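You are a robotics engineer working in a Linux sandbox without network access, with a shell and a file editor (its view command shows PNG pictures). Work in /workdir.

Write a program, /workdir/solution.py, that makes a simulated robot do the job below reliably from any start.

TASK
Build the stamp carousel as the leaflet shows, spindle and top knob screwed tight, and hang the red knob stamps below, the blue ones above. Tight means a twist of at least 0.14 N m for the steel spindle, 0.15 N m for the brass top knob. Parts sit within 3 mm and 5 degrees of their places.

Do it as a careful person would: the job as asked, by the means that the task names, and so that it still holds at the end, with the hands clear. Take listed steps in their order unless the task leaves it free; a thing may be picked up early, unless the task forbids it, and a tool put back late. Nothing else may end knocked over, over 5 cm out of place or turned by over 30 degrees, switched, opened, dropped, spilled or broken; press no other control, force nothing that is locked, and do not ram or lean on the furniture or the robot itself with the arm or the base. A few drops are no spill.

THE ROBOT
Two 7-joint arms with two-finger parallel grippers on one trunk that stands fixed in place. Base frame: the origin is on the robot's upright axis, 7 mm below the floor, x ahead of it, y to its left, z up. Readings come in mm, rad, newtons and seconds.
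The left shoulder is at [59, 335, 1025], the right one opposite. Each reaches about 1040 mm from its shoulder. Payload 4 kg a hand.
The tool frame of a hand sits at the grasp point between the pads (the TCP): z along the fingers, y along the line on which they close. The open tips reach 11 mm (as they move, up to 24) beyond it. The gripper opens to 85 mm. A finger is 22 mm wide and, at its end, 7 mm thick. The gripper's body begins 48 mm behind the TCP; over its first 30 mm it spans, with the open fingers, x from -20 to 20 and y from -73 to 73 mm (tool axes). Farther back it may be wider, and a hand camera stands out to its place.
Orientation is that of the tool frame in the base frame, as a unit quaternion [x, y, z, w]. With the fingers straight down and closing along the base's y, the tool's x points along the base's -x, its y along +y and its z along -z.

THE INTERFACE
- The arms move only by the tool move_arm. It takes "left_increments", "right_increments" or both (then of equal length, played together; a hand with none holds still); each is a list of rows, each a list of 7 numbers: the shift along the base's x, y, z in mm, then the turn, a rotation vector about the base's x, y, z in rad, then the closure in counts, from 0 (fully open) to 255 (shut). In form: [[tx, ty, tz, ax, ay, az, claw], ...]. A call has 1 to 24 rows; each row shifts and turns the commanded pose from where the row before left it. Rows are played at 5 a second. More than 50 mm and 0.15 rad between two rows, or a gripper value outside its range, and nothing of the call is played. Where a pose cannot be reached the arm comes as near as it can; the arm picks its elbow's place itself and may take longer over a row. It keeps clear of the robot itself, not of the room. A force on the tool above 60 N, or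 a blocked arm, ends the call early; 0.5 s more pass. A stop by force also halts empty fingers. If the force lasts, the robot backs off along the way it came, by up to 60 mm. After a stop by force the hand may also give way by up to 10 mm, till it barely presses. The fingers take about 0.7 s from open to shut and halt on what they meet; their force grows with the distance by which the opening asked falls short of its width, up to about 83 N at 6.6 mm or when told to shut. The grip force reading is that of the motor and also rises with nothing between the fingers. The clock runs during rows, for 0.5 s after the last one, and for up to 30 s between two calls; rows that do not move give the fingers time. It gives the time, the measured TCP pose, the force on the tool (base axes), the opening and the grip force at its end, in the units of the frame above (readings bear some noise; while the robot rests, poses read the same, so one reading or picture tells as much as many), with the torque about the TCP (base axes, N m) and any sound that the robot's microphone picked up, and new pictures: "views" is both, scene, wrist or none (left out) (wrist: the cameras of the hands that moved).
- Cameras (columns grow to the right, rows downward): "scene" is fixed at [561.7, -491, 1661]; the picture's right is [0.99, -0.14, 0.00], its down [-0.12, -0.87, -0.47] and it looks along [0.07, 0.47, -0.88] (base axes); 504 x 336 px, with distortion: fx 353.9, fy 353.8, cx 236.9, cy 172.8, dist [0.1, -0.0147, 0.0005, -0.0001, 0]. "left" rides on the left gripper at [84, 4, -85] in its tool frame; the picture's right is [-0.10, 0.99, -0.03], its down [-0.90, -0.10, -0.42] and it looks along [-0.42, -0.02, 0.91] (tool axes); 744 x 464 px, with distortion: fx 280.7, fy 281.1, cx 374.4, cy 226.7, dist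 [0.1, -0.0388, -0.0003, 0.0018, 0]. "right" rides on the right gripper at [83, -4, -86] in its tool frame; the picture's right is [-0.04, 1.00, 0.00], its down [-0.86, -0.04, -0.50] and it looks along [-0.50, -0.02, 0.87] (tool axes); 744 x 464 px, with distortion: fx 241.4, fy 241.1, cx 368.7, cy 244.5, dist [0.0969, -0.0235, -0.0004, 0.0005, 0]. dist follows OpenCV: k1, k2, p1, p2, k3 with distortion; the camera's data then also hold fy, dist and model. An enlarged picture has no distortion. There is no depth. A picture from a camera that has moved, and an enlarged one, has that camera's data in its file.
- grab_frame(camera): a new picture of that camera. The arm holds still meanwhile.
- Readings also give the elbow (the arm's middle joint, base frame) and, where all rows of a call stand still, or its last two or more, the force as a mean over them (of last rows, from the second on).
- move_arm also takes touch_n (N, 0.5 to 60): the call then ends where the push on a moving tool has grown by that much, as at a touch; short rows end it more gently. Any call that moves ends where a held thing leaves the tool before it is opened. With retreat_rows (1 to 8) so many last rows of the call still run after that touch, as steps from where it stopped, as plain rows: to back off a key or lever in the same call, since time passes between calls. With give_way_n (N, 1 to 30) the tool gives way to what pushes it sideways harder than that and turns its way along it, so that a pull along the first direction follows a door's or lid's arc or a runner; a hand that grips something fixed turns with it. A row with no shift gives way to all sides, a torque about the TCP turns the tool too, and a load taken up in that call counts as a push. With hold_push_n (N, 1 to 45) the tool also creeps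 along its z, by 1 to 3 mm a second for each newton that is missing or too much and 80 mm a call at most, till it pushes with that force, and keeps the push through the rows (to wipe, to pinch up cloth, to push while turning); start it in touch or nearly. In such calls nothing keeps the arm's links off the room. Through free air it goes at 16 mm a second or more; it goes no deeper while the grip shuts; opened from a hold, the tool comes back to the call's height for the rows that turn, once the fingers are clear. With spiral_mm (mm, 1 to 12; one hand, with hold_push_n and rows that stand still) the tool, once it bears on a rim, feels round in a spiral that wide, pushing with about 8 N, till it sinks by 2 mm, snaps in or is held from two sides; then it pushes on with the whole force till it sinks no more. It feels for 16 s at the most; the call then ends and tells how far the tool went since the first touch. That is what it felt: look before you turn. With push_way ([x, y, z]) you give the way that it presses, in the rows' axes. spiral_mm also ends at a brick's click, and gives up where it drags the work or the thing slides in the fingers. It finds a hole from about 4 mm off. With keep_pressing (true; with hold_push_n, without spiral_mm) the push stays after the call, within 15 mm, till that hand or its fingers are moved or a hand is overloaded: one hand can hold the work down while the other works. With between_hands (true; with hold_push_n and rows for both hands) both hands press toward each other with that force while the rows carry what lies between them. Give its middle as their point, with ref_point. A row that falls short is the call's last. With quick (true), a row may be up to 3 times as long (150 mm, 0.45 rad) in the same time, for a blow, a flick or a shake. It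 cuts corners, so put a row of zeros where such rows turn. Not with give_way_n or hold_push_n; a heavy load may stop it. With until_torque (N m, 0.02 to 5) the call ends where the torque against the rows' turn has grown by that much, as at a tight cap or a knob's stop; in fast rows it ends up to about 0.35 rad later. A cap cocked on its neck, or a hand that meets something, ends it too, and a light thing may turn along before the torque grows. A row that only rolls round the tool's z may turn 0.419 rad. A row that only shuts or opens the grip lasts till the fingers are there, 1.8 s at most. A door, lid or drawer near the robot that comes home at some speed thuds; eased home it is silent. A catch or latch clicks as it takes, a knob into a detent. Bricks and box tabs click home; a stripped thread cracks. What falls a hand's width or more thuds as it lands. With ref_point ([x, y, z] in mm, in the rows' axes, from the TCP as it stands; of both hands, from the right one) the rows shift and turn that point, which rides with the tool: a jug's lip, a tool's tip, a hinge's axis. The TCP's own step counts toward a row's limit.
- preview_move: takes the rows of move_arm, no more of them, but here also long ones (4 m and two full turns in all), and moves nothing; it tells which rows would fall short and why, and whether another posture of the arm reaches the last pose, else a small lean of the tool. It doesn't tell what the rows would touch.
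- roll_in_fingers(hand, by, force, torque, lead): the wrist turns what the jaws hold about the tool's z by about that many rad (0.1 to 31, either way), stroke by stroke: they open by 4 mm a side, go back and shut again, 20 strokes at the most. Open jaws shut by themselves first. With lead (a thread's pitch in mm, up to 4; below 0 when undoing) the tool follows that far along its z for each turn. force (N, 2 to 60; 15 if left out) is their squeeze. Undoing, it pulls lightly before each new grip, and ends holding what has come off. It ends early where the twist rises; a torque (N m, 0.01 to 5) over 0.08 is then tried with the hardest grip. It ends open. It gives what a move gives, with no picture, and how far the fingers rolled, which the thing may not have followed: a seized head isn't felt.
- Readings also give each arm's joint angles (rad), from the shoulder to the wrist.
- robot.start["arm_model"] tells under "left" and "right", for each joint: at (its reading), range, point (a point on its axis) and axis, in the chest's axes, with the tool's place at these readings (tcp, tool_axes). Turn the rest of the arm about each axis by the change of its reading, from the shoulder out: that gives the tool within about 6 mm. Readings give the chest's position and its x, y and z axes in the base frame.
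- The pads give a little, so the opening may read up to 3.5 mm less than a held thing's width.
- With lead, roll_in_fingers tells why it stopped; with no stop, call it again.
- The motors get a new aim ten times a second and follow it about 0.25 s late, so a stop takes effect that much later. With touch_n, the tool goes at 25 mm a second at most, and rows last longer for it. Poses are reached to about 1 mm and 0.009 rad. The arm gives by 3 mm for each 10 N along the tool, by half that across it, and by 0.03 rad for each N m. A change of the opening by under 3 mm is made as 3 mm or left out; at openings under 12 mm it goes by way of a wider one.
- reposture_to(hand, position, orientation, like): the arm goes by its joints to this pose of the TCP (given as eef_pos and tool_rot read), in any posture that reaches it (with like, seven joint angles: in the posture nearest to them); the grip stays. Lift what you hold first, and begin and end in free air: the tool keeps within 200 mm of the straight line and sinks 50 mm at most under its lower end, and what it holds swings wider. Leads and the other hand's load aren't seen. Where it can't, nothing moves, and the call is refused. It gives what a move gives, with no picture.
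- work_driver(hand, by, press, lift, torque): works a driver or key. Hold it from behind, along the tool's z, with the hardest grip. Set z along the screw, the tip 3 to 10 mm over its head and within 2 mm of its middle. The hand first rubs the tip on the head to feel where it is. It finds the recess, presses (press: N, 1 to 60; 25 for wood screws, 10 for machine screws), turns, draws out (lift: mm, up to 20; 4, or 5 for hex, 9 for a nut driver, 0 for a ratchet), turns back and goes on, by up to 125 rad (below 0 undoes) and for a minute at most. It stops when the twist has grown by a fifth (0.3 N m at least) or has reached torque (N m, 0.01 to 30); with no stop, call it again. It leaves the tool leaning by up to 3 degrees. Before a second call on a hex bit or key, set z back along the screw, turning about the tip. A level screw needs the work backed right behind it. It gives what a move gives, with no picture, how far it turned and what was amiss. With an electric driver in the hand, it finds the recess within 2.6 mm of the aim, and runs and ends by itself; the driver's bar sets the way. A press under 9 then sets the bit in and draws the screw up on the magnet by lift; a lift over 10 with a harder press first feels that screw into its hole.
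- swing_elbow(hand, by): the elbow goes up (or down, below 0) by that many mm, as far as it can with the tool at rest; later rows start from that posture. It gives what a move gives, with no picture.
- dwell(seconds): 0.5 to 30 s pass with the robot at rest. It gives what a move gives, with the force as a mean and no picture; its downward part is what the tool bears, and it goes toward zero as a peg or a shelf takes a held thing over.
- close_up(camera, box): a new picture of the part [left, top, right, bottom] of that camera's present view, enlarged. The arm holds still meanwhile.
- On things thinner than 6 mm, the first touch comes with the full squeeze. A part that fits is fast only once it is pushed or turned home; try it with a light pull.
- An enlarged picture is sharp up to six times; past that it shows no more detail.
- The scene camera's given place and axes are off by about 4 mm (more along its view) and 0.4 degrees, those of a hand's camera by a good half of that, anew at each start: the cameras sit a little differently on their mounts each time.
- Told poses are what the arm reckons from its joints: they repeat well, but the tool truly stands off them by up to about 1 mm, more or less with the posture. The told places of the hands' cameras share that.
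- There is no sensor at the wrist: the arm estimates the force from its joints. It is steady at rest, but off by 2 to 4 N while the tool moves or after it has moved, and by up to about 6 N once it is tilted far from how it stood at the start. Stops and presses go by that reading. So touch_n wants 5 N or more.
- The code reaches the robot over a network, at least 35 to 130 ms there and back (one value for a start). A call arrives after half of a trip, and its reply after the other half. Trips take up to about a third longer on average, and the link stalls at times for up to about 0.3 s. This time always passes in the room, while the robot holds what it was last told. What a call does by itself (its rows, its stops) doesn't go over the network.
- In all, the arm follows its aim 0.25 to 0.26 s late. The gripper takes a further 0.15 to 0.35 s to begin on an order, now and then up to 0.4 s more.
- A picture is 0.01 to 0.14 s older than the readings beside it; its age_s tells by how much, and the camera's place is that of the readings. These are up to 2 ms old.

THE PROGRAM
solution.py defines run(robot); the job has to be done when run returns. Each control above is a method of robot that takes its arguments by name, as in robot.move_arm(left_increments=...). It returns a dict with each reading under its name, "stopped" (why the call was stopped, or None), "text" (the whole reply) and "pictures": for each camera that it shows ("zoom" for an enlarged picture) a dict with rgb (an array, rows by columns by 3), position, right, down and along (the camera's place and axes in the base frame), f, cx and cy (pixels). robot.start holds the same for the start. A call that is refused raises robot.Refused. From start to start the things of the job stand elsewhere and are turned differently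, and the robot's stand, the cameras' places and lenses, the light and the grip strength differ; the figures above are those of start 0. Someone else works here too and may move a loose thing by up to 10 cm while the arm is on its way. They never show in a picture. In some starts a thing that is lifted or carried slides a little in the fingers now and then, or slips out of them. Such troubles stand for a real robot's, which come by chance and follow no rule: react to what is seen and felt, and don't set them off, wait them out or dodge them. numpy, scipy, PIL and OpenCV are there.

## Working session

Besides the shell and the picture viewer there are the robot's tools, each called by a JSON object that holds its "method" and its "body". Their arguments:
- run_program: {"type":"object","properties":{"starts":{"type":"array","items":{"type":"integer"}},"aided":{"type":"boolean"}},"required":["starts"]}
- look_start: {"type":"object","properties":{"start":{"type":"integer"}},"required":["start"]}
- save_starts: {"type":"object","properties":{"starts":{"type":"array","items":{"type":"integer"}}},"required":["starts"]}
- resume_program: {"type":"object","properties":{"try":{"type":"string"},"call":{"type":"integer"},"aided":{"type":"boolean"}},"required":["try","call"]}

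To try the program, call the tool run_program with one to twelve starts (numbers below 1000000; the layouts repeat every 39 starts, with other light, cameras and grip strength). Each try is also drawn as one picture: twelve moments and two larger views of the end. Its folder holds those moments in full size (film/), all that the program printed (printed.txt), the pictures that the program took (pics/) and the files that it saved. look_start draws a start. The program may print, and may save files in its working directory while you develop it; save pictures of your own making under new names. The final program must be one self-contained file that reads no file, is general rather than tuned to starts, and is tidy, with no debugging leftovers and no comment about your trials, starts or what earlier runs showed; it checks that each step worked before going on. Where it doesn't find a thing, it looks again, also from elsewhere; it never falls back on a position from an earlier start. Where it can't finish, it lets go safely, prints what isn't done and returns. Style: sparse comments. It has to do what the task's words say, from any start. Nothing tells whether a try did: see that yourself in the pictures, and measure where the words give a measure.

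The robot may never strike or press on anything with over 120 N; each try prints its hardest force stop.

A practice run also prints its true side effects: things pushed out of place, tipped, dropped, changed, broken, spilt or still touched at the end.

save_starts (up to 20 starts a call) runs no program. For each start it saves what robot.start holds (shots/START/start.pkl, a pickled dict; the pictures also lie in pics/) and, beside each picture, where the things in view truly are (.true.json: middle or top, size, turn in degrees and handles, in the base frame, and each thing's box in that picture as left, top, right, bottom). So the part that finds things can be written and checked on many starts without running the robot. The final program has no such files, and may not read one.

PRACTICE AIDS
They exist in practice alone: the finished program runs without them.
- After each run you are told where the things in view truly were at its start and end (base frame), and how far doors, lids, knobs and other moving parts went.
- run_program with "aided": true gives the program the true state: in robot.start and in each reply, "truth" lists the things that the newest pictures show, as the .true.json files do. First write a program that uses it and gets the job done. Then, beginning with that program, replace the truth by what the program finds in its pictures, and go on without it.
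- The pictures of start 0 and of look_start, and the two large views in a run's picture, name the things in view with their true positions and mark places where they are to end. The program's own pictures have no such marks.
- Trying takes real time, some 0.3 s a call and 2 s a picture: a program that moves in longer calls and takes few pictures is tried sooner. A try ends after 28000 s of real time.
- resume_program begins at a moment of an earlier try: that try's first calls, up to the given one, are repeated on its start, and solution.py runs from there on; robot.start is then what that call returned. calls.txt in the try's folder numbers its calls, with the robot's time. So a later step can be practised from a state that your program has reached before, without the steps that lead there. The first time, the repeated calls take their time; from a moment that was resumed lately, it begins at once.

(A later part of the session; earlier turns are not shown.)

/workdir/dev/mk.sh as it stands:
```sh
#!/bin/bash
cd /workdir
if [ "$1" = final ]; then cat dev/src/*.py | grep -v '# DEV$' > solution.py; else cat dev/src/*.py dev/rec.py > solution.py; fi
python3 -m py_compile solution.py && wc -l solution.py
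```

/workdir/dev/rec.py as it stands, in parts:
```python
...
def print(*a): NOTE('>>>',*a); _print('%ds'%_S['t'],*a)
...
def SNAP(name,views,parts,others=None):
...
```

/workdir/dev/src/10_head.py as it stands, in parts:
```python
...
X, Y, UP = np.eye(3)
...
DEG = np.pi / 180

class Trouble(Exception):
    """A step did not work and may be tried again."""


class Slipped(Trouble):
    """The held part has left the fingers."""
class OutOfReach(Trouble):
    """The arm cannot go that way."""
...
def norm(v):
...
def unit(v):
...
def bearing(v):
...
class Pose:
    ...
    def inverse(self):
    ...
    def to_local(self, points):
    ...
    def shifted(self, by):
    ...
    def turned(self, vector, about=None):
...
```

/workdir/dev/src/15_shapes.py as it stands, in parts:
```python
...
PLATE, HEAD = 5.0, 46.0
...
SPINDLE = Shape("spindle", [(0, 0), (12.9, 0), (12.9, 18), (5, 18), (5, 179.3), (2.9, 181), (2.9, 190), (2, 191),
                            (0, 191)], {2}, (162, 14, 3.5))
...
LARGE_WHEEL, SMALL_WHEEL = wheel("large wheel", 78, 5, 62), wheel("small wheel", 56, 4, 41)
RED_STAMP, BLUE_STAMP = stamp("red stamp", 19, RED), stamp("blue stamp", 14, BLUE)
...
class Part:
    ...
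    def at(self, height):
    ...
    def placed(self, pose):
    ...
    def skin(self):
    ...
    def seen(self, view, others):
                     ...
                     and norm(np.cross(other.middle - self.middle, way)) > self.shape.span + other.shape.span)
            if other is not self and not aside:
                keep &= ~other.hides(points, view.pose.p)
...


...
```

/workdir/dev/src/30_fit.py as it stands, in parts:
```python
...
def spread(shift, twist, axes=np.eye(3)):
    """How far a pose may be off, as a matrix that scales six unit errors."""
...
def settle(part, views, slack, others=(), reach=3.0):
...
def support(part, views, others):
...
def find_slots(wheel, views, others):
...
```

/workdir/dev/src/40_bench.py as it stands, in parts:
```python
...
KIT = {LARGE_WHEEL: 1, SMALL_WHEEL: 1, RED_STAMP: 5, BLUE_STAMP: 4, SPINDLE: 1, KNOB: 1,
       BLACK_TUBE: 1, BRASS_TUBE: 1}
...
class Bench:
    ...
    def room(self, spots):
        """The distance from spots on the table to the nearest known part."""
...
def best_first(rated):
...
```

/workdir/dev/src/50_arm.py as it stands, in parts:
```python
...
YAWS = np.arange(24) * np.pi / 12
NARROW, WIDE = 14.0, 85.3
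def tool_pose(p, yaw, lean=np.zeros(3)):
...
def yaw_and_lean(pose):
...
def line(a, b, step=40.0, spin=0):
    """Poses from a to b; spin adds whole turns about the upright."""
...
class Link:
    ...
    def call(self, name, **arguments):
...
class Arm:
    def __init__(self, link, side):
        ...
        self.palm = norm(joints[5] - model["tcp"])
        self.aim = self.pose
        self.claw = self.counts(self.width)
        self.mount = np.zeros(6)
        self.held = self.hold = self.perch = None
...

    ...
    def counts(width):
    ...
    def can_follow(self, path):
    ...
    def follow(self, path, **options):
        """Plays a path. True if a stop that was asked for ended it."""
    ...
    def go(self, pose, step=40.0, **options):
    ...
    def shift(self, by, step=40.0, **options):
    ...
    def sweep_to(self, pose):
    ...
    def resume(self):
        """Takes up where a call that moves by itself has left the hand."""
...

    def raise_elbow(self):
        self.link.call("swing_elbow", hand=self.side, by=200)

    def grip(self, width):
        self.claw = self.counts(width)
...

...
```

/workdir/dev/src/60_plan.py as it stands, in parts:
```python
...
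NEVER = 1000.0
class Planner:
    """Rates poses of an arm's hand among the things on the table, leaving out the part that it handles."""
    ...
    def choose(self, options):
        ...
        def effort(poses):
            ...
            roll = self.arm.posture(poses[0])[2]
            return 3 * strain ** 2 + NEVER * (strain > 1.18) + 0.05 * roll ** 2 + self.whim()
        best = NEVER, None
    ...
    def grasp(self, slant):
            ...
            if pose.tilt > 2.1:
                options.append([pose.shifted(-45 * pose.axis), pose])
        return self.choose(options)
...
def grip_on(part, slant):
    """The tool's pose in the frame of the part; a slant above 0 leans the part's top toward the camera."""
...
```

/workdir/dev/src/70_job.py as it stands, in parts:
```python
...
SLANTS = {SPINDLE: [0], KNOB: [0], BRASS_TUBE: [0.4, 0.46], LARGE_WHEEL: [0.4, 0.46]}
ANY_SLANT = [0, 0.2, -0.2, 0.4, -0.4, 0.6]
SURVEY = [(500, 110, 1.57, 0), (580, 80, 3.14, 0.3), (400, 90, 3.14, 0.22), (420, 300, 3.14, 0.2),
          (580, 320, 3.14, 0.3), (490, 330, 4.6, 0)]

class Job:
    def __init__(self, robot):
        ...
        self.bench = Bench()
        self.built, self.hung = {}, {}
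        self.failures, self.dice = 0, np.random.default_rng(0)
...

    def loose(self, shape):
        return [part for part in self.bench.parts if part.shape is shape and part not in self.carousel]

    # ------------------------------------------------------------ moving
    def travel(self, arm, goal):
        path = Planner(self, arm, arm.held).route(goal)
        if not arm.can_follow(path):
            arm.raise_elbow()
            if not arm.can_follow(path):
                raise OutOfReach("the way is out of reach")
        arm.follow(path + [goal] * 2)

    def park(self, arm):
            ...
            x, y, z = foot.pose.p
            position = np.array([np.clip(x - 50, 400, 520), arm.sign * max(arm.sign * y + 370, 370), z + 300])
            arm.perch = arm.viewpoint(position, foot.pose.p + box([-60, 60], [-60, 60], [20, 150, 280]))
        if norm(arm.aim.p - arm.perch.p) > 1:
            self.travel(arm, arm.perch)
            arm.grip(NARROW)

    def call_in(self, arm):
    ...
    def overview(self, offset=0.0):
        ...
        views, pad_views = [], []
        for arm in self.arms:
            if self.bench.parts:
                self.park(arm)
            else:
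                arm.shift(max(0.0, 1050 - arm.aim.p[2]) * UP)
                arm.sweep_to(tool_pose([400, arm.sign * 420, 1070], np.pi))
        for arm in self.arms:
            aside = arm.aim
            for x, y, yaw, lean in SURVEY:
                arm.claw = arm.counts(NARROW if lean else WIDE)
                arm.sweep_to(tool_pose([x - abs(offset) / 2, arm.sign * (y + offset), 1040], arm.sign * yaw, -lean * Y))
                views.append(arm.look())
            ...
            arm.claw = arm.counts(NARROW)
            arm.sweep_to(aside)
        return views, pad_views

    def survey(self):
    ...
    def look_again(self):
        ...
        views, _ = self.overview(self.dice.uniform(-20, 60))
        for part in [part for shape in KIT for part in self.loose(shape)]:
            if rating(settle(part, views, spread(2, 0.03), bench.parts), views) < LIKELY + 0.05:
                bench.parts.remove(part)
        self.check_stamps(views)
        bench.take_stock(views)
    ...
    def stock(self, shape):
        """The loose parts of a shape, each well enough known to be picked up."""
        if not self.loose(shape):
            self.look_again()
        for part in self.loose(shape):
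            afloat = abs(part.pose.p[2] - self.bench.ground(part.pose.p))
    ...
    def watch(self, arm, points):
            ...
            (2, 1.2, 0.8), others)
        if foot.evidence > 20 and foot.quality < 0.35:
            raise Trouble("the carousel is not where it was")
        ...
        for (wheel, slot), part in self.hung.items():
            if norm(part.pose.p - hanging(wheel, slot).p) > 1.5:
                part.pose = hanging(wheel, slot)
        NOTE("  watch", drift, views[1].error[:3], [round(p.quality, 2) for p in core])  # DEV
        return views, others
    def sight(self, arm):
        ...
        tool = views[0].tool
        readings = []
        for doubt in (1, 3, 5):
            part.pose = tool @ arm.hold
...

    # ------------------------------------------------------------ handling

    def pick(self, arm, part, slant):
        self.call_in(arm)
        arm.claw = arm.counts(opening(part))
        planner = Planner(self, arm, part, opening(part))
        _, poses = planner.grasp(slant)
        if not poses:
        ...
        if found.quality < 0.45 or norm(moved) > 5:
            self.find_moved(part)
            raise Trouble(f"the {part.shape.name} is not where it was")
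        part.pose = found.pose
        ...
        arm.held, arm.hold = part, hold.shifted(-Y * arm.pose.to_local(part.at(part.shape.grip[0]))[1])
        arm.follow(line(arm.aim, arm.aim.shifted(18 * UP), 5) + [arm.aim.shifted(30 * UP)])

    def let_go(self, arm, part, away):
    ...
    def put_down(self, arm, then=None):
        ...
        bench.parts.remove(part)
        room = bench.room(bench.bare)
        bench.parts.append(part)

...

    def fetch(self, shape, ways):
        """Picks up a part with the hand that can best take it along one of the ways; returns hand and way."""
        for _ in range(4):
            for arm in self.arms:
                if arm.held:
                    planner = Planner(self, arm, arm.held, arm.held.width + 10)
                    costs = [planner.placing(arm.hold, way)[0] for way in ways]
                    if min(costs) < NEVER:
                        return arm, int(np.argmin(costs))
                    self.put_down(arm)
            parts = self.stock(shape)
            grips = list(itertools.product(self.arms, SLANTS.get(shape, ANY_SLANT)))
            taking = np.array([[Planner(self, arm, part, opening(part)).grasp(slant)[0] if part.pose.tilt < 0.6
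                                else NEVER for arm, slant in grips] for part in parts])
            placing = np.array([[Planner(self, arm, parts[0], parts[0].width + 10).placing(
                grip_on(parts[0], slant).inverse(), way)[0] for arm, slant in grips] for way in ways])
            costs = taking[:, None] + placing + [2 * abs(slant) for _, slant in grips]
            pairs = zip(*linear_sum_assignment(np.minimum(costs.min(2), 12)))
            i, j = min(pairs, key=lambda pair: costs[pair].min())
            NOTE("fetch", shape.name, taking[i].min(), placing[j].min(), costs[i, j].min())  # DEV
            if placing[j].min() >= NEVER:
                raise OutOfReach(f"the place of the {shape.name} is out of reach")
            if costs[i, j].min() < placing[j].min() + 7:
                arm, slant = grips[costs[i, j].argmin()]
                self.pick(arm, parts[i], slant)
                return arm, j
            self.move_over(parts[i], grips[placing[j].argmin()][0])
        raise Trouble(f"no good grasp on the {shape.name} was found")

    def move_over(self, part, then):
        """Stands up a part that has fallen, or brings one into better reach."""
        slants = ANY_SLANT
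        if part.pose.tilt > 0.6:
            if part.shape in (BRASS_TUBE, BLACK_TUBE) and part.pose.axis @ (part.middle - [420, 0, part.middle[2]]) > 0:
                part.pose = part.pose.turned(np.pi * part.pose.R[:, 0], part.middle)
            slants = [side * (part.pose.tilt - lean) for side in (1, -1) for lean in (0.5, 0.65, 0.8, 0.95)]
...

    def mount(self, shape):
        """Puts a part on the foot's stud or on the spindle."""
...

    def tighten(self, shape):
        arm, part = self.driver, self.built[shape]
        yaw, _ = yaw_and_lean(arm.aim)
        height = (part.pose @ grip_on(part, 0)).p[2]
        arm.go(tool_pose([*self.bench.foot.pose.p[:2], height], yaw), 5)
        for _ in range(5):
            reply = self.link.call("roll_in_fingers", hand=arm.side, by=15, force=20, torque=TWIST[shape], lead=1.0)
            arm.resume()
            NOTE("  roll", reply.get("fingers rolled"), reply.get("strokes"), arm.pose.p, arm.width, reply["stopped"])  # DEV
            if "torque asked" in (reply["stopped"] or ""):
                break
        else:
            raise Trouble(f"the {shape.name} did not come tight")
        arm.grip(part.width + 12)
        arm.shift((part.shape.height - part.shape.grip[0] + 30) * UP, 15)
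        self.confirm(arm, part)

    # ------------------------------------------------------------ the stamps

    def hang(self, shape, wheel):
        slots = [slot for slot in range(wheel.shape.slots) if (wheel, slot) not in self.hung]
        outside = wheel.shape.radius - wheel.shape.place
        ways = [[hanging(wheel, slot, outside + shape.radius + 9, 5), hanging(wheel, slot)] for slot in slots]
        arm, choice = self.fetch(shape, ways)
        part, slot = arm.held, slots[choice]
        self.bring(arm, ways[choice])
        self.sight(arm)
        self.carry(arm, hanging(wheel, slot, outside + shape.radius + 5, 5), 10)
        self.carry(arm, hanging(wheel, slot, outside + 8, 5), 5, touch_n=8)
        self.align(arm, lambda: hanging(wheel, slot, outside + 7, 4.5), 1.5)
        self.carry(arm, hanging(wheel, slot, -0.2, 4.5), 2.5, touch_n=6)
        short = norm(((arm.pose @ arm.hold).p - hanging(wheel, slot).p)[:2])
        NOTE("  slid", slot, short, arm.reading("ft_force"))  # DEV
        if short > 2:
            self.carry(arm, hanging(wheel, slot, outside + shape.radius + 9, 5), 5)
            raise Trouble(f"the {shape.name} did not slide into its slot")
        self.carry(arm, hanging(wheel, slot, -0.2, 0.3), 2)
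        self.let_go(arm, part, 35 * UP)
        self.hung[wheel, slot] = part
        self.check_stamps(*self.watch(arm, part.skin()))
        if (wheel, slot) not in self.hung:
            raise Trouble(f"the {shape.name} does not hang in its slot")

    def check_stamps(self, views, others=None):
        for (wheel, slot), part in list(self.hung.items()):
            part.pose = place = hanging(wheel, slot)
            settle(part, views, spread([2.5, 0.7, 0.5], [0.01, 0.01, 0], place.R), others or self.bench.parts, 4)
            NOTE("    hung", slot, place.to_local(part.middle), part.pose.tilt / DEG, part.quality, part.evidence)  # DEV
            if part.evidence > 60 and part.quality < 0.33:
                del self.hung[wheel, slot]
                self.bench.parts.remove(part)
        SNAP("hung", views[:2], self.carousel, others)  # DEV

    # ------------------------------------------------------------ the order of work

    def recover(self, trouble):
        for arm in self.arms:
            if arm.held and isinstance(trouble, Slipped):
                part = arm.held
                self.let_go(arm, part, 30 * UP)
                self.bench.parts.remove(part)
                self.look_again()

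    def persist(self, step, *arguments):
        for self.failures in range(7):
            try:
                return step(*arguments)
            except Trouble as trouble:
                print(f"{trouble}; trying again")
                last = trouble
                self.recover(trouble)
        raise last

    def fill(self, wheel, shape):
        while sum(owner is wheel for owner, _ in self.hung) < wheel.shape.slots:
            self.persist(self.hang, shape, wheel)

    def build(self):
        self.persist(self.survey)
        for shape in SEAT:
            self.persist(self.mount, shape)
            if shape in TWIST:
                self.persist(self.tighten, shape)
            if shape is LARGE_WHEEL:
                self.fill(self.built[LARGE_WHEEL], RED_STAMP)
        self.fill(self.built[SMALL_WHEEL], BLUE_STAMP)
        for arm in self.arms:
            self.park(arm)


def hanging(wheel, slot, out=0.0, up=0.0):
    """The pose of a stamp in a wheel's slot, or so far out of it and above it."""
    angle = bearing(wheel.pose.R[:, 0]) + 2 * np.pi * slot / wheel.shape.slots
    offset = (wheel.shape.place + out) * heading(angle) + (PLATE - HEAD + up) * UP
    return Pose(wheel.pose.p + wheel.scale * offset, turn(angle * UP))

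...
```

```bash
cd /workdir && python3 - <<'E'
def sub(s,a,b):
    assert a in s,a
    return s.replace(a,b)
def between(s,a,b,new):
    i=s.index(a); j=s.index(b,i); return s[:i]+new+s[j:]
f='/workdir/dev/src/15_shapes.py'
s=open(f).read()
s=sub(s,'if other is not self and not aside:','if other is not self and other is not view.hand and not aside:')
open(f,'w').write(s)

f='/workdir/dev/src/50_arm.py'
s=open(f).read()
s=sub(s,'''        self.aim = self.pose
        self.claw = self.counts(self.width)
''','''        self.easy = self.reading("joint angles")
        self.resume()
''')
s=between(s,'    def raise_elbow','    def grip(','''    def unwind(self):
        """Goes back to an easy posture if the shoulder has wound itself up; the hand must be in free air."""
        joints, pose = self.reading("joint angles"), self.aim
        if joints[1] < 0 or abs(joints[0]) > 1.7 or abs(joints[2]) > 1.8:
            self.link.call("reposture_to", hand=self.side, position=pose.p.tolist(),
                           orientation=Rotation.from_matrix(pose.R).as_quat().tolist(),
                           like=[*map(float, self.easy[:6]), float(joints[6])])

''')
open(f,'w').write(s)

f='/workdir/dev/src/60_plan.py'
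s=open(f).read()
s=sub(s,'''            return 3 * strain ** 2 + NEVER * (strain > 1.18) + 0.05 * roll ** 2 + self.whim()''','''            crossing = max(0.0, -self.arm.sign * poses[0].p[1]) / 150
            return 3 * strain ** 2 + NEVER * (strain > 1.18) + 0.05 * roll ** 2 + crossing ** 2 + self.whim()''')
s=sub(s,'options.append([pose.shifted(-45 * pose.axis), pose])','options.append([pose.shifted(-45 * pose.axis), pose.shifted(35 * UP), pose])')
open(f,'w').write(s)

f='/workdir/dev/src/70_job.py'
s=open(f).read()
s=sub(s,'''(400, 90, 3.14, 0.22), (420, 300, 3.14, 0.2),
          (580, 320, 3.14, 0.3), (490''','''(400, 90, 3.14, 0.22), (580, 320, 3.14, 0.3),
          (490''')
s=sub(s,'[400, arm.sign * 420, 1070]','[460, arm.sign * 420, 1060]')
s=sub(s,'np.clip(x - 50, 400, 520)','np.clip(x - 50, 430, 520)')
s=between(s,'        if not arm.can_follow(path):','        arm.follow(path','''        if not arm.can_follow(path):
            raise OutOfReach("the way is out of reach")
''')
s=sub(s,'''            self.travel(arm, arm.perch)
            arm.grip(NARROW)
''','''            self.travel(arm, arm.perch)
            arm.unwind()
''')
s=sub(s,'''            arm.sweep_to(aside)
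''','''            arm.sweep_to(aside)
            arm.unwind()
''')
s=sub(s,'''    def loose(self, shape):
        return [part for part in self.bench.parts if part.shape is shape and part not in self.carousel]
''','''    def loose(self, shape=None):
        taken = self.carousel + [arm.held for arm in self.arms]
        return [part for part in self.bench.parts if shape in (None, part.shape) and part not in taken]

    def from_axis(self, points):
        return norm((points - self.bench.foot.pose.p)[..., :2]) / self.bench.scale

    def blockers(self, shape, way):
        """The loose parts that a part of this shape would brush on its way."""
        course = np.linspace(way[0].p, way[-1].p, 8)

        def blocks(part):
            tall = part.skin()[part.skin()[:, 2] > course[:, 2].min() - 3]
            return (norm((tall[:, None] - course)[..., :2]) < shape.radius * part.scale + 5).any()
        return list(filter(blocks, self.loose()))
''')
s=sub(s,'for part in [part for shape in KIT for part in self.loose(shape)]:','for part in self.loose():')
s=sub(s,'''        if foot.evidence > 20 and foot.quality < 0.35:''','''        if max(part.quality for part in [foot, *wheels]) < 0.4:''')
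s=between(s,'        readings = []\n        for doubt','    # ------------------------------------------------------------ handling','''        expected = part.pose = tool @ arm.hold
        band, rest = part.at(part.shape.grip[0]), [other for other in others if other is not part]

        def reading(pose, doubt):
            slack = spread([doubt, 0.5, 1.5 * doubt], [0.01, 0.03 * doubt, 0.02], tool.R)
            found = settle(part.placed(pose), views, slack, rest, 2 + doubt)
            return found.quality, found.pose
        readings = [reading(expected, 1)]
        if readings[0][0] < 0.65:
            swung = [expected.turned(angle * tool.R[:, 1], band).shifted(-sunk * UP)
                     for angle in np.arange(-16, 17) * 2.5 / max(part.shape.span, 35) for sunk in (0, 3, 6)]
            swung.sort(key=lambda pose: -support(part.placed(pose), views, rest))
            readings += [reading(expected, 3)] + [reading(pose, 2) for pose in swung[:2]]
        part.quality, part.pose = best_first(readings)[0]
        NOTE("  sight", part.quality, (tool.inverse() @ part.pose).p - arm.hold.p, part.pose.tilt / DEG); SNAP("sight", views, self.carousel + [part], others)  # DEV
        if part.quality < 0.4:
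            self.feel_grip(arm)
            raise Trouble(f"the {part.shape.name} is not seen well in the hand")
        arm.hold = tool.inverse() @ part.pose

    def feel_grip(self, arm):
        part = arm.held
        arm.grip(part.width - part.shape.grip[2] - 3.5)
        if arm.width < part.width - part.shape.grip[2] - 2:
            raise Slipped(f"the {part.shape.name} is no longer in the hand")
        arm.grip(part.width - part.shape.grip[2])

''')
s=sub(s,'''        arm.follow(line(arm.aim, arm.aim.shifted(18 * UP), 5) + [arm.aim.shifted(30 * UP)])
''','''        lifted = arm.aim.shifted(14 * UP)
        outward = unit((part.middle - self.bench.foot.pose.p) * [1, 1, 0])
        overhung = max(0.0, 90 - self.from_axis(part.skin()).min()) * (LARGE_WHEEL in self.built)
        arm.follow(line(arm.aim, lifted.shifted(overhung * outward), 5) + [lifted.shifted(overhung * outward + 16 * UP)])
''')
s=sub(s,'''        room = bench.room(bench.bare)
''','''        room = np.minimum(bench.room(bench.bare), self.from_axis(bench.bare) - 115)
''')
s=between(s,'    def fetch(','    def move_over','''    def fetch(self, shape, ways):
        """Picks up a part with the hand that can best take it along one of the ways; returns hand and way."""
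        for _ in range(5):
            blockers = [set(self.blockers(shape, way)) for way in ways]
            for arm in self.arms:
                if arm.held:
                    planner = Planner(self, arm, arm.held, arm.held.width + 10)
                    costs = [planner.placing(arm.hold, way)[0] + NEVER * len(parts) for way, parts in zip(ways, blockers)]
                    if arm.held.shape is shape and min(costs) < 10:
                        return arm, int(np.argmin(costs))
                    self.put_down(arm)
            parts = self.stock(shape)
            grips = list(itertools.product(self.arms, SLANTS.get(shape, ANY_SLANT)))
            taking = np.array([[Planner(self, arm, part, opening(part)).grasp(slant)[0] if part.pose.tilt < 0.6
                                else NEVER for arm, slant in grips] for part in parts])
            placing = np.array([[Planner(self, arm, parts[0], parts[0].width + 10).placing(
                grip_on(parts[0], slant).inverse(), way)[0] + 2 * abs(slant) for arm, slant in grips] for way in ways])
            direct = taking[:, None] + placing
            costs = np.minimum(direct.min(2), placing.min(1) + DETOUR)
            costs += DETOUR * np.array([[len(others - {part}) for others in blockers] for part in parts])
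            i, j = min(zip(*linear_sum_assignment(costs)), key=lambda pair: costs[pair])
            NOTE("fetch", shape.name, taking[i].min(), placing[j].min(), costs[i, j])  # DEV
            if placing[j].min() >= NEVER:
                raise OutOfReach(f"the place of the {shape.name} is out of reach")
            if blockers[j] - {parts[i]}:
                self.move_over((blockers[j] - {parts[i]}).pop())
            elif direct[i, j].min() > placing[j].min() + DETOUR:
                self.move_over(parts[i], grips[placing[j].argmin()][0])
            else:
                arm, slant = grips[direct[i, j].argmin()]
                self.pick(arm, parts[i], slant)
                return arm, j
        raise Trouble(f"no good grasp on the {shape.name} was found")

''')
s=sub(s,'''        for _ in range(5):
            blockers = [set(self.blockers(shape, way)) for way in ways]
            for arm in self.arms:
                if arm.held:
                    planner = Planner(self, arm, arm.held, arm.held.width + 10)
                    costs = [planner.placing(arm.hold, way)[0] + NEVER * len(parts) for way, parts in zip(ways, blockers)]
                    if arm.held.shape is shape and min(costs) < 10:
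                        return arm, int(np.argmin(costs))
                    self.put_down(arm)
            parts = self.stock(shape)
''','''        for arm in self.arms:
            if arm.held:
                planner = Planner(self, arm, arm.held, arm.held.width + 10)
                costs = [planner.placing(arm.hold, way)[0] + NEVER * len(self.blockers(shape, way)) for way in ways]
                if arm.held.shape is shape and min(costs) < 10 and self.failures % 3:
                    return arm, int(np.argmin(costs))
                self.put_down(arm)
        for _ in range(5):
            parts = self.stock(shape)
            blockers = [set(self.blockers(shape, way)) for way in ways]
''')
s=sub(s,'def move_over(self, part, then):','def move_over(self, part, then=None):')
s=sub(s,'or brings one into better reach','takes one out of the way or brings one into better reach')
s=sub(s,'ANY_SLANT = [','DETOUR = 8.0\nANY_SLANT = [')
s=between(s,'    def mount(','    def tighten','''    def wheel_yaws(self, shape):
        """The large wheel's slots face past the loose parts, and one slot of the small wheel is in line with one."""
        if shape is SMALL_WHEEL:
            return bearing(self.built[LARGE_WHEEL].pose.R[:, 0]) + np.arange(20) * np.pi / 10
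        yaws = np.arange(60) * 6 * DEG
        wheels = [Part(shape, self.on_axis(SEAT[shape]).turned(yaw * UP), self.bench.scale) for yaw in yaws[:12]]
        blocked = np.tile([sum(len(self.blockers(RED_STAMP, way_in(wheel, slot))) for slot in range(5))
                           for wheel in wheels], 5)
        blocked = 3 * blocked + np.roll(blocked, 1) + np.roll(blocked, -1)
        return yaws[blocked <= blocked.min() + 3 * self.failures]

    def make_room(self):
        for part in self.loose():
            if part.shape is not LARGE_WHEEL and self.from_axis(part.middle) < max(97, 84 + part.shape.radius):
                self.move_over(part)

    def mount(self, shape):
        """Puts a part on the foot's stud or on the spindle."""
        tip = 36 if shape is SPINDLE else 215
        way = [self.on_axis(tip + 16), self.on_axis(SEAT[shape])]
        arm, _ = self.fetch(shape, [way])
        part = arm.held
        try:
            self.bring(arm, way, self.wheel_yaws(shape) if shape.slots else YAWS)
            self.align(arm, lambda: self.on_axis(tip + 5), 0.7)
            self.thread(arm, way)
        except Slipped as slip:
            print(slip)
        self.let_go(arm, part, 35 * (UP if arm.aim.tilt > 2.9 else -arm.aim.axis) * (shape not in TWIST))
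        self.confirm(arm, part, 7 if shape in TWIST else 0)

    def thread(self, arm, way):
        shape = arm.held.shape

        def above(pose):
            return (arm.pose @ arm.hold).p[2] - pose.p[2]
        touched = self.lower(arm, 24)
        if not touched and above(way[1]) > 6:
            touched = arm.shift((5 - above(way[1])) * UP, 5, touch_n=10)
        if not touched:
            self.lower(arm, above(way[1]) + 4)
        NOTE("  lowered", above(way[1]), arm.reading("ft_force"))  # DEV
        if above(way[1]) > (8 if shape in TWIST else 3):
            self.sight(arm)
            if above(way[1]) > (8 if shape in TWIST else 3):
                arm.shift(-above(way[0]) * UP, 8)
                raise Trouble(f"the {shape.name} did not go on")

    def confirm(self, arm, part, proud=0.0):
        """Checks that a part sits in its place on the spindle, or at most so far above it."""
        self.built.pop(part.shape, None)
        seat = self.on_axis(SEAT[part.shape]).turned(bearing(part.pose.R[:, 0]) * UP)
        part.pose = seat.shifted(0.8 * proud * UP)
        views, others = self.watch(arm, part.skin())
        part.pose.p[:2] = seat.p[:2] = self.bench.foot.pose.p[:2]
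        if part.shape.slots:
            find_slots(part, views, others)
        settle(part, views, spread([0.4, 0.4, 2.5], [0.005, 0.005, 0.03]), others)
        NOTE("  confirm", part.shape.name, part.pose.p - seat.p, part.quality); SNAP("confirm", views, self.carousel + [part], others)  # DEV
        if part.quality < 0.38:
            self.bench.parts.remove(part)
            raise Slipped(f"the {part.shape.name} is not on the carousel")
        gap = part.pose.p[2] - self.on_axis(SEAT[part.shape]).p[2]
        part.pose = self.on_axis(SEAT[part.shape]).turned(bearing(part.pose.R[:, 0]) * UP)
        self.built[part.shape] = part
        return gap < proud + 2.7

''')
s=between(s,'    def tighten','    # ------------------------------------------------------------ the stamps','''    def tighten(self, shape):
        part = self.built[shape]
        grasp = part.pose @ grip_on(part, 0)
        arm = min(self.arms, key=lambda arm: norm(arm.aim.p - grasp.p))
        arm.go(tool_pose(grasp.p + UP, yaw_and_lean(arm.aim)[0]), 5)
        for _ in range(5):
            reply = self.link.call("roll_in_fingers", hand=arm.side, by=15, force=20, torque=TWIST[shape], lead=1.0)
            arm.resume()
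            NOTE("  roll", reply.get("fingers rolled"), reply.get("strokes"), arm.pose.p, arm.width, reply["stopped"])  # DEV
            if "torque asked" in (reply["stopped"] or ""):
                break
        else:
            raise Trouble(f"the {shape.name} did not come tight")
        arm.grip(part.width + 12)
        arm.shift((part.shape.height - part.shape.grip[0] + 30) * UP, 15)
        if not self.confirm(arm, part):
            raise Trouble(f"the {shape.name} is not screwed right down")

''')
s=between(s,'    def hang(','    # ------------------------------------------------------------ the order','''    def hang(self, shape, wheel):
        slots = [slot for slot in range(wheel.shape.slots) if (wheel, slot) not in self.hung]
        arm, choice = self.fetch(shape, [way_in(wheel, slot) for slot in slots])
        part, slot = arm.held, slots[choice]
        rim = wheel.shape.radius - wheel.shape.place
        self.bring(arm, way_in(wheel, slot))
        self.sight(arm)
        self.carry(arm, way_in(wheel, slot)[0], 10)
        self.carry(arm, hanging(wheel, slot, rim + 8, 5), 5, touch_n=8)
        self.align(arm, lambda: hanging(wheel, slot, rim + 7, 4.5), 1.5)
        self.slide_in(arm, wheel, slot)

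    def slide_in(self, arm, wheel, slot):
        part = arm.held
        try:
            self.carry(arm, hanging(wheel, slot, -0.3, 4.5), 2.5, touch_n=6)
            self.sight(arm)
            short = norm((part.at(HEAD) - hanging(wheel, slot).p)[:2])
            NOTE("  slid", slot, short, arm.reading("ft_force"))  # DEV
            if short > 5:
                self.carry(arm, way_in(wheel, slot)[0], 5)
                raise Trouble(f"the {part.shape.name} did not slide into its slot")
            self.carry(arm, hanging(wheel, slot, -0.3, 0.3), 2, touch_n=7)
        except Slipped as slip:
            print(slip)
        self.let_go(arm, part, 35 * UP)
        self.hung[wheel, slot] = part
        self.check_stamps(*self.watch(arm, part.skin()), [(wheel, slot)])
        if (wheel, slot) not in self.hung:
            raise Slipped(f"the {part.shape.name} does not hang in its slot")

    def check_stamps(self, views, others, places):
        """Finds where in their slots the stamps hang, and forgets those that have gone."""
        for wheel, slot in list(places):
            part, place = self.hung[wheel, slot], hanging(wheel, slot)
            rest = [other for other in others if other is not part]
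            part.pose = max((hanging(wheel, slot, out) for out in range(0, 14, 2)),
                            key=lambda pose: support(part.placed(pose), views, rest))
            settle(part, views, spread([1.5, 0.7, 0.5], [0.01, 0.01, 0], place.R), rest)
            self.short[wheel, slot] = place.to_local(part.middle)[0]
            NOTE("    hung", slot, place.to_local(part.middle), part.pose.tilt / DEG, part.quality, part.evidence)  # DEV
            if part.evidence > 30 and part.quality < 0.36:
                del self.hung[wheel, slot]
                self.bench.parts.remove(part)
        SNAP("hung", views[:2], self.carousel, others)  # DEV

    def push_home(self, wheel, slot):
        """Takes hold of a stamp that hangs short of its slot's end and slides it in."""
        part = self.hung[wheel, slot]
        arm, slant = min(itertools.product(self.arms, ANY_SLANT),
                         key=lambda grip: Planner(self, grip[0], part, opening(part)).grasp(grip[1])[0] + abs(grip[1]))
        self.seize(arm, part, slant)
        del self.hung[wheel, slot]
        arm.shift(4 * UP, 2)
        self.slide_in(arm, wheel, slot)

''')
s=sub(s,'self.check_stamps(views)','self.check_stamps(views, bench.parts, self.hung)')
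s=sub(s,'self.built, self.hung = {}, {}','self.built, self.hung, self.short = {}, {}, {}')
s=sub(s,'''            if norm(part.pose.p - hanging(wheel, slot).p) > 1.5:
                part.pose = hanging(wheel, slot)
''','''            part.pose = hanging(wheel, slot, self.short.get((wheel, slot), 0.0))
''')
s=sub(s,'    def pick(self, arm, part, slant):','    def seize(self, arm, part, slant):')
s=sub(s,'''        lifted = arm.aim.shifted(14 * UP)
''','''
    def pick(self, arm, part, slant):
        self.seize(arm, part, slant)
        lifted = arm.aim.shifted(14 * UP)
''')
s=sub(s,'''            self.find_moved(part)
''','''            if part in self.loose():
                self.find_moved(part)
''')
s=between(s,'    def recover(','def hanging','''    def recover(self, trouble):
        if isinstance(trouble, Slipped):
            for arm in self.arms:
                if arm.held:
                    self.bench.parts.remove(arm.held)
                    self.let_go(arm, arm.held, 30 * UP)
            self.look_again()

    def persist(self, step, *arguments):
        trouble = None
        for self.failures in range(7):
            try:
                self.recover(trouble)
                return step(*arguments)
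            except Trouble as new:
                print(new)
                trouble = new
        raise trouble

    def fill(self, wheel, shape):
        """Hangs stamps until every slot of the wheel holds one at its end."""
        def next_stamp():
            places = [place for place in self.hung if place[0] is wheel]
            for place in places:
                if self.short[place] > 2.2:
                    return self.push_home(*place)
            return len(places) == wheel.shape.slots or self.hang(shape, wheel)
        for _ in range(3 * wheel.shape.slots):
            if self.persist(next_stamp):
                return
        raise Trouble(f"the {shape.name}s do not stay in their slots")

    def build(self):
        self.persist(self.survey)
        for shape in SEAT:
            if shape is LARGE_WHEEL:
                self.persist(self.make_room)
            self.persist(self.mount, shape)
            if shape in TWIST:
                self.persist(self.tighten, shape)
            if shape is LARGE_WHEEL:
                self.fill(self.built[LARGE_WHEEL], RED_STAMP)
        self.fill(self.built[SMALL_WHEEL], BLUE_STAMP)
        for arm in self.arms:
            self.park(arm)
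        self.check_stamps(*self.watch(self.arms[0], self.bench.foot.skin()), self.hung)


def way_in(wheel, slot):
    """A stamp's pose clear of the wheel's rim before a slot, and at that slot's end."""
    stamp_radius = (RED_STAMP if wheel.shape is LARGE_WHEEL else BLUE_STAMP).radius
    return [hanging(wheel, slot, wheel.shape.radius - wheel.shape.place + stamp_radius + 9, 5), hanging(wheel, slot)]


''')
s=sub(s,'''        if not self.loose(shape):
            self.look_again()
        for part in self.loose(shape):''','''        for _ in range(2):
            if not self.loose(shape):
                self.look_again()
        if not self.loose(shape):
            raise GiveUp(f"no {shape.name} was found")
        for part in self.loose(shape):''')
s=sub(s,'''        if not self.loose(shape):
            raise Trouble(f"no {shape.name} was found")
        return''','''        return''')
s=sub(s,'except Trouble as trouble:\n        print(f"Not','except (Trouble, GiveUp) as trouble:\n        print(f"Not')
open(f,'w').write(s)
f='/workdir/dev/src/10_head.py'
s=open(f).read()
s=sub(s,'class Trouble(','class GiveUp(Exception):\n    """The job cannot be finished."""\n\n\nclass Trouble(')
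open(f,'w').write(s)
E
cat > dev/ed.py <<'E'
class Src:
    def __init__(s,n):
        import glob; s.f=glob.glob(f'/workdir/dev/src/{n}*')[0]; s.t=open(s.f).read()
    def sub(s,a,b):
        assert a in s.t,a
        s.t=s.t.replace(a,b); s.save()
    def between(s,a,b,new):
        i=s.t.index(a); j=s.t.index(b,i+1) if b else len(s.t); s.t=s.t[:i]+new+s.t[j:]; s.save()
    def save(s): open(s.f,'w').write(s.t)
E
dev/mk.sh; python3 dev/t_plan.py 1 32 11
```

```text
1669 solution.py
1 [445. 102.] 30s spi 0.0/0.0/0.0L0, bra 0.3/3.1/3.4L0.46, lar 0.2/2.7/2.9L0.46, red 0.0/0.2/0.2R0, red 0.0/0.2/0.3L0, red 0.0/0.2/0.3R0, red 0.0/0.2/0.8R0, red 0.0/0.2/0.9L0, bla 0.0/1.5/1.6L0, sma 0.0/0.0/0.4L-0.2, kno 2.9/0.0/3.4R0, blu 0.0/0.6/0.7R0, blu 0.0/0.6/1.1R0, blu 0.0/0.6/1.9L-0.2, blu 0.0/0.7/2.0L-0.2
32 [462.  62.] 28s spi 0.0/0.0/0.0L0, bra 0.1/3.1/3.2L0.46, lar 0.2/2.8/3.0L0.46, red 0.0/0.1/0.1R0, red 0.0/0.1/0.1R0, red 0.0/0.1/0.2L0, red 0.0/0.3/0.4R0, red 0.0/0.1/1.1R0, bla 0.0/1.7/1.8R0, sma 0.0/0.0/0.4L-0.2, kno 0.7/0.0/0.7L0, blu 0.0/0.4/0.4R0, blu 0.0/0.4/0.4L0, blu 0.0/0.4/0.4L0, blu 0.3/0.4/4.0L-0.4
11 [497.  76.] 33s spi 0.0/0.0/0.0L0, bra 0.3/3.0/3.3L0.46, lar 0.2/2.6/2.8L0.46, red 0.0/0.3/0.3R0, red 0.0/0.2/0.3L0, red 0.0/0.3/0.3R0, red 0.0/0.3/0.6L0, red 0.7/0.2/2.7L0, bla 0.0/1.4/1.4L0, sma 0.0/0.0/0.4L-0.2, kno 0.0/0.0/0.0L0, blu 0.0/0.7/0.7L0, blu 0.0/0.7/0.7L0, blu 0.0/0.7/0.8L0, blu 0.1/0.7/2.9R-0.2
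```

{"method": "run_program", "body": {"starts": [1,12,17,0], "aided": true}}

```text
start 1: the program ran to its end; ended at 1175 s after 500 calls; force stops 0; side effects: none; picture: runs/012_start1/film.png
truly, at the start (base frame, mm): iron carousel foot middle [445.0, 102.0, 773.0], turned -91.0 degrees; brass spacer tube middle [358.0, 269.0, 780.0], turned -125.0 degrees; large slotted wheel middle [536.0, 349.0, 767.0], turned -158.0 degrees; red knob stamp middle [367.0, -136.0, 786.0], turned -104.0 degrees; red knob stamp middle [374.0, -201.0, 786.0], turned -86.0 degrees; red knob stamp middle [499.0, -130.0, 786.0], turned -54.0 degrees; red knob stamp middle [488.0, -193.0, 786.0], turned 2.0 degrees; red knob stamp middle [501.0, -40.0, 786.0], turned -124.0 degrees; black spacer tube middle [296.0, 82.0, 778.0], turned 77.0 degrees; small slotted wheel middle [315.0, 422.0, 767.0], turned 28.0 degrees; blue knob stamp middle [545.0, 146.0, 786.0], turned -148.0 degrees; blue knob stamp middle [345.0, 80.0, 786.0], turned -75.0 degrees; blue knob stamp middle [555.0, -162.0, 786.0], turned 106.0 degrees; blue knob stamp middle [580.0, -99.0, 786.0], turned -61.0 degrees; steel spindle middle [570.0, 210.0, 846.0], turned 153.0 degrees; brass top knob middle [287.0, 256.0, 760.0], turned 103.0 degrees
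truly, at the end (base frame, mm): iron carousel foot middle [445.0, 102.0, 773.0], turned -100.0 degrees; brass spacer tube middle [446.0, 103.0, 820.0], turned -154.0 degrees; large slotted wheel middle [445.0, 103.0, 856.0], turned -82.0 degrees; red knob stamp middle [503.0, 93.0, 835.0], turned -133.0 degrees; red knob stamp middle [392.0, 77.0, 835.0], turned -29.0 degrees; red knob stamp middle [405.0, 145.0, 835.0], turned -70.0 degrees; red knob stamp middle [454.0, 45.0, 835.0], turned 10.0 degrees; red knob stamp middle [472.0, 155.0, 835.0], turned -137.0 degrees; black spacer tube middle [445.0, 102.0, 897.0], turned 96.0 degrees; small slotted wheel middle [446.0, 102.0, 938.0], turned -10.0 degrees; blue knob stamp middle [484.0, 95.0, 917.0], turned 157.0 degrees; blue knob stamp middle [452.0, 140.0, 917.0], turned 129.0 degrees; blue knob stamp middle [407.0, 109.0, 917.0], turned 67.0 degrees; blue knob stamp middle [440.0, 64.0, 917.0], turned -26.0 degrees; steel spindle middle [445.0, 102.0, 869.0], turned 147.0 degrees; brass top knob middle [445.0, 102.0, 963.0], turned 75.0 degrees
305s the part left the fingers
565s the part left the fingers
1174s The carousel is built and all stamps hang on it.

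start 12: the program ran to its end; ended at 1036 s after 465 calls; force stops 0; side effects: none; picture: runs/012_start12/film.png
truly, at the start (base frame, mm): iron carousel foot middle [432.0, 133.0, 773.0], turned 3.0 degrees; brass spacer tube middle [605.0, 180.0, 780.0], turned -79.0 degrees; large slotted wheel middle [615.0, 272.0, 767.0], turned 19.0 degrees; red knob stamp middle [561.0, 140.0, 785.0], turned 70.0 degrees; red knob stamp middle [669.0, -260.0, 785.0], turned -19.0 degrees; red knob stamp middle [593.0, -186.0, 785.0], turned 168.0 degrees; red knob stamp middle [724.0, -217.0, 778.0], turned 113.0 degrees; red knob stamp middle [647.0, -64.0, 785.0], turned -109.0 degrees; black spacer tube middle [629.0, 58.0, 785.0], turned 106.0 degrees; small slotted wheel middle [450.0, 302.0, 767.0], turned 97.0 degrees; blue knob stamp middle [682.0, 115.0, 785.0], turned 3.0 degrees; blue knob stamp middle [639.0, -107.0, 785.0], turned -3.0 degrees; blue knob stamp middle [494.0, -343.0, 761.0], turned -1.0 degrees; blue knob stamp middle [530.0, -155.0, 785.0], turned -46.0 degrees; steel spindle middle [664.0, 162.0, 844.0], turned 74.0 degrees; brass top knob middle [384.0, 16.0, 761.0], turned -123.0 degrees
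truly, at the end (base frame, mm): iron carousel foot middle [432.0, 136.0, 773.0], turned -17.0 degrees; brass spacer tube middle [432.0, 136.0, 819.0], turned -134.0 degrees; large slotted wheel middle [432.0, 136.0, 854.0], turned 15.0 degrees; red knob stamp middle [487.0, 151.0, 833.0], turned 70.0 degrees; red knob stamp middle [463.0, 88.0, 833.0], turned -45.0 degrees; red knob stamp middle [379.0, 157.0, 833.0], turned 162.0 degrees; red knob stamp middle [397.0, 91.0, 833.0], turned 61.0 degrees; red knob stamp middle [436.0, 193.0, 833.0], turned 111.0 degrees; black spacer tube middle [432.0, 135.0, 894.0], turned 66.0 degrees; small slotted wheel middle [432.0, 136.0, 934.0], turned 86.0 degrees; blue knob stamp middle [682.0, 115.0, 785.0], turned 3.0 degrees; blue knob stamp middle [393.0, 137.0, 913.0], turned -96.0 degrees; blue knob stamp middle [494.0, -343.0, 761.0], turned -1.0 degrees; blue knob stamp middle [431.0, 98.0, 913.0], turned -11.0 degrees; steel spindle middle [432.0, 136.0, 867.0], turned -99.0 degrees; brass top knob middle [432.0, 136.0, 958.0], turned 176.0 degrees
325s the part left the fingers
328s the large wheel is not on the carousel
600s the red stamp is not where it was
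606s the way is out of reach
606s the way is out of reach
606s the way is out of reach
617s the arm fell short
977s the way is out of reach
977s the way is out of reach
1023s the way is out of reach
1023s the way is out of reach
1023s the way is out of reach
1023s the way is out of reach
1034s the arm fell short
1034s the way is out of reach
1034s the way is out of reach
1034s Not finished: the way is out of reach.

start 17: the program ran to its end; ended at 726 s after 323 calls; force stops 0; side effects: none; picture: runs/012_start17/film.png
truly, at the start (base frame, mm): iron carousel foot middle [551.0, 13.0, 756.0], turned -93.0 degrees; brass spacer tube middle [621.0, 143.0, 764.0], turned 40.0 degrees; large slotted wheel middle [526.0, 257.0, 750.0], turned 38.0 degrees; red knob stamp middle [440.0, -350.0, 770.0], turned -147.0 degrees; red knob stamp middle [694.0, -257.0, 766.0], turned 89.0 degrees; red knob stamp middle [647.0, -74.0, 770.0], turned 107.0 degrees; red knob stamp middle [590.0, -331.0, 770.0], turned 115.0 degrees; red knob stamp middle [375.0, -308.0, 770.0], turned -112.0 degrees; black spacer tube middle [408.0, 35.0, 769.0], turned -141.0 degrees; small slotted wheel middle [327.0, 249.0, 750.0], turned 74.0 degrees; blue knob stamp middle [349.0, -11.0, 770.0], turned 109.0 degrees; blue knob stamp middle [394.0, -92.0, 770.0], turned 8.0 degrees; blue knob stamp middle [443.0, -27.0, 770.0], turned -91.0 degrees; blue knob stamp middle [582.0, -85.0, 770.0], turned 85.0 degrees; steel spindle middle [597.0, 98.0, 832.0], turned -28.0 degrees; brass top knob middle [342.0, -187.0, 743.0], turned -81.0 degrees
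truly, at the end (base frame, mm): iron carousel foot middle [551.0, 14.0, 756.0], turned -94.0 degrees; brass spacer tube middle [551.0, 14.0, 805.0], turned 40.0 degrees; large slotted wheel middle [551.0, 14.0, 843.0], turned 20.0 degrees; red knob stamp middle [493.0, 32.0, 821.0], turned -148.0 degrees; red knob stamp middle [607.0, 35.0, 820.0], turned -177.0 degrees; red knob stamp middle [587.0, -34.0, 820.0], turned -141.0 degrees; red knob stamp middle [517.0, -36.0, 820.0], turned 110.0 degrees; red knob stamp middle [549.0, 74.0, 821.0], turned -96.0 degrees; black spacer tube middle [408.0, 35.0, 769.0], turned -141.0 degrees; small slotted wheel middle [327.0, 249.0, 750.0], turned 74.0 degrees; blue knob stamp middle [349.0, -11.0, 770.0], turned 109.0 degrees; blue knob stamp middle [394.0, -92.0, 770.0], turned 8.0 degrees; blue knob stamp middle [443.0, -27.0, 770.0], turned -91.0 degrees; blue knob stamp middle [607.0, -190.0, 770.0], turned 25.0 degrees; steel spindle middle [551.0, 14.0, 856.0], turned -118.0 degrees; brass top knob middle [342.0, -187.0, 743.0], turned -81.0 degrees
536s the red stamp does not hang in its slot
726s Not finished: no red stamp was found.

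start 0: the program ran to its end; ended at 970 s after 447 calls; force stops 0; side effects: none; picture: runs/012_start0/film.png
truly, at the start (base frame, mm): iron carousel foot middle [639.0, 5.0, 771.0], turned 92.0 degrees; brass spacer tube middle [524.0, -112.0, 778.0], turned -167.0 degrees; large slotted wheel middle [694.0, 303.0, 765.0], turned -49.0 degrees; red knob stamp middle [474.0, 142.0, 783.0], turned -109.0 degrees; red knob stamp middle [688.0, -123.0, 783.0], turned -168.0 degrees; red knob stamp middle [783.0, -278.0, 779.0], turned 163.0 degrees; red knob stamp middle [724.0, -190.0, 783.0], turned -144.0 degrees; red knob stamp middle [669.0, -176.0, 783.0], turned 22.0 degrees; black spacer tube middle [791.0, 55.0, 775.0], turned 89.0 degrees; small slotted wheel middle [454.0, 313.0, 765.0], turned 116.0 degrees; blue knob stamp middle [755.0, -72.0, 783.0], turned 117.0 degrees; blue knob stamp middle [500.0, -67.0, 783.0], turned -105.0 degrees; blue knob stamp middle [662.0, -304.0, 776.0], turned 13.0 degrees; blue knob stamp middle [766.0, 142.0, 783.0], turned -145.0 degrees; steel spindle middle [688.0, 167.0, 842.0], turned 166.0 degrees; brass top knob middle [508.0, 40.0, 766.0], turned 169.0 degrees
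truly, at the end (base frame, mm): iron carousel foot middle [639.0, 6.0, 771.0], turned 82.0 degrees; brass spacer tube middle [640.0, 5.0, 817.0], turned 154.0 degrees; large slotted wheel middle [639.0, 6.0, 852.0], turned -2.0 degrees; red knob stamp middle [659.0, 59.0, 831.0], turned -129.0 degrees; red knob stamp middle [592.0, -26.0, 831.0], turned 107.0 degrees; red knob stamp middle [696.0, 3.0, 831.0], turned -167.0 degrees; red knob stamp middle [595.0, 41.0, 831.0], turned -152.0 degrees; red knob stamp middle [656.0, -49.0, 831.0], turned -55.0 degrees; black spacer tube middle [639.0, 5.0, 892.0], turned 36.0 degrees; small slotted wheel middle [640.0, 5.0, 931.0], turned 178.0 degrees; blue knob stamp middle [755.0, -72.0, 783.0], turned 117.0 degrees; blue knob stamp middle [642.0, 44.0, 911.0], turned -137.0 degrees; blue knob stamp middle [602.0, 7.0, 911.0], turned -4.0 degrees; blue knob stamp middle [766.0, 142.0, 783.0], turned -145.0 degrees; steel spindle middle [639.0, 6.0, 864.0], turned 150.0 degrees; brass top knob middle [639.0, 6.0, 956.0], turned 155.0 degrees
302s the carousel is not where it was
445s the way is out of reach
467s the red stamp is not where it was
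964s the way is out of reach
964s the way is out of reach
964s the way is out of reach
964s the way is out of reach
964s the way is out of reach
964s the way is out of reach
964s the way is out of reach
964s Not finished: the way is out of reach.
```

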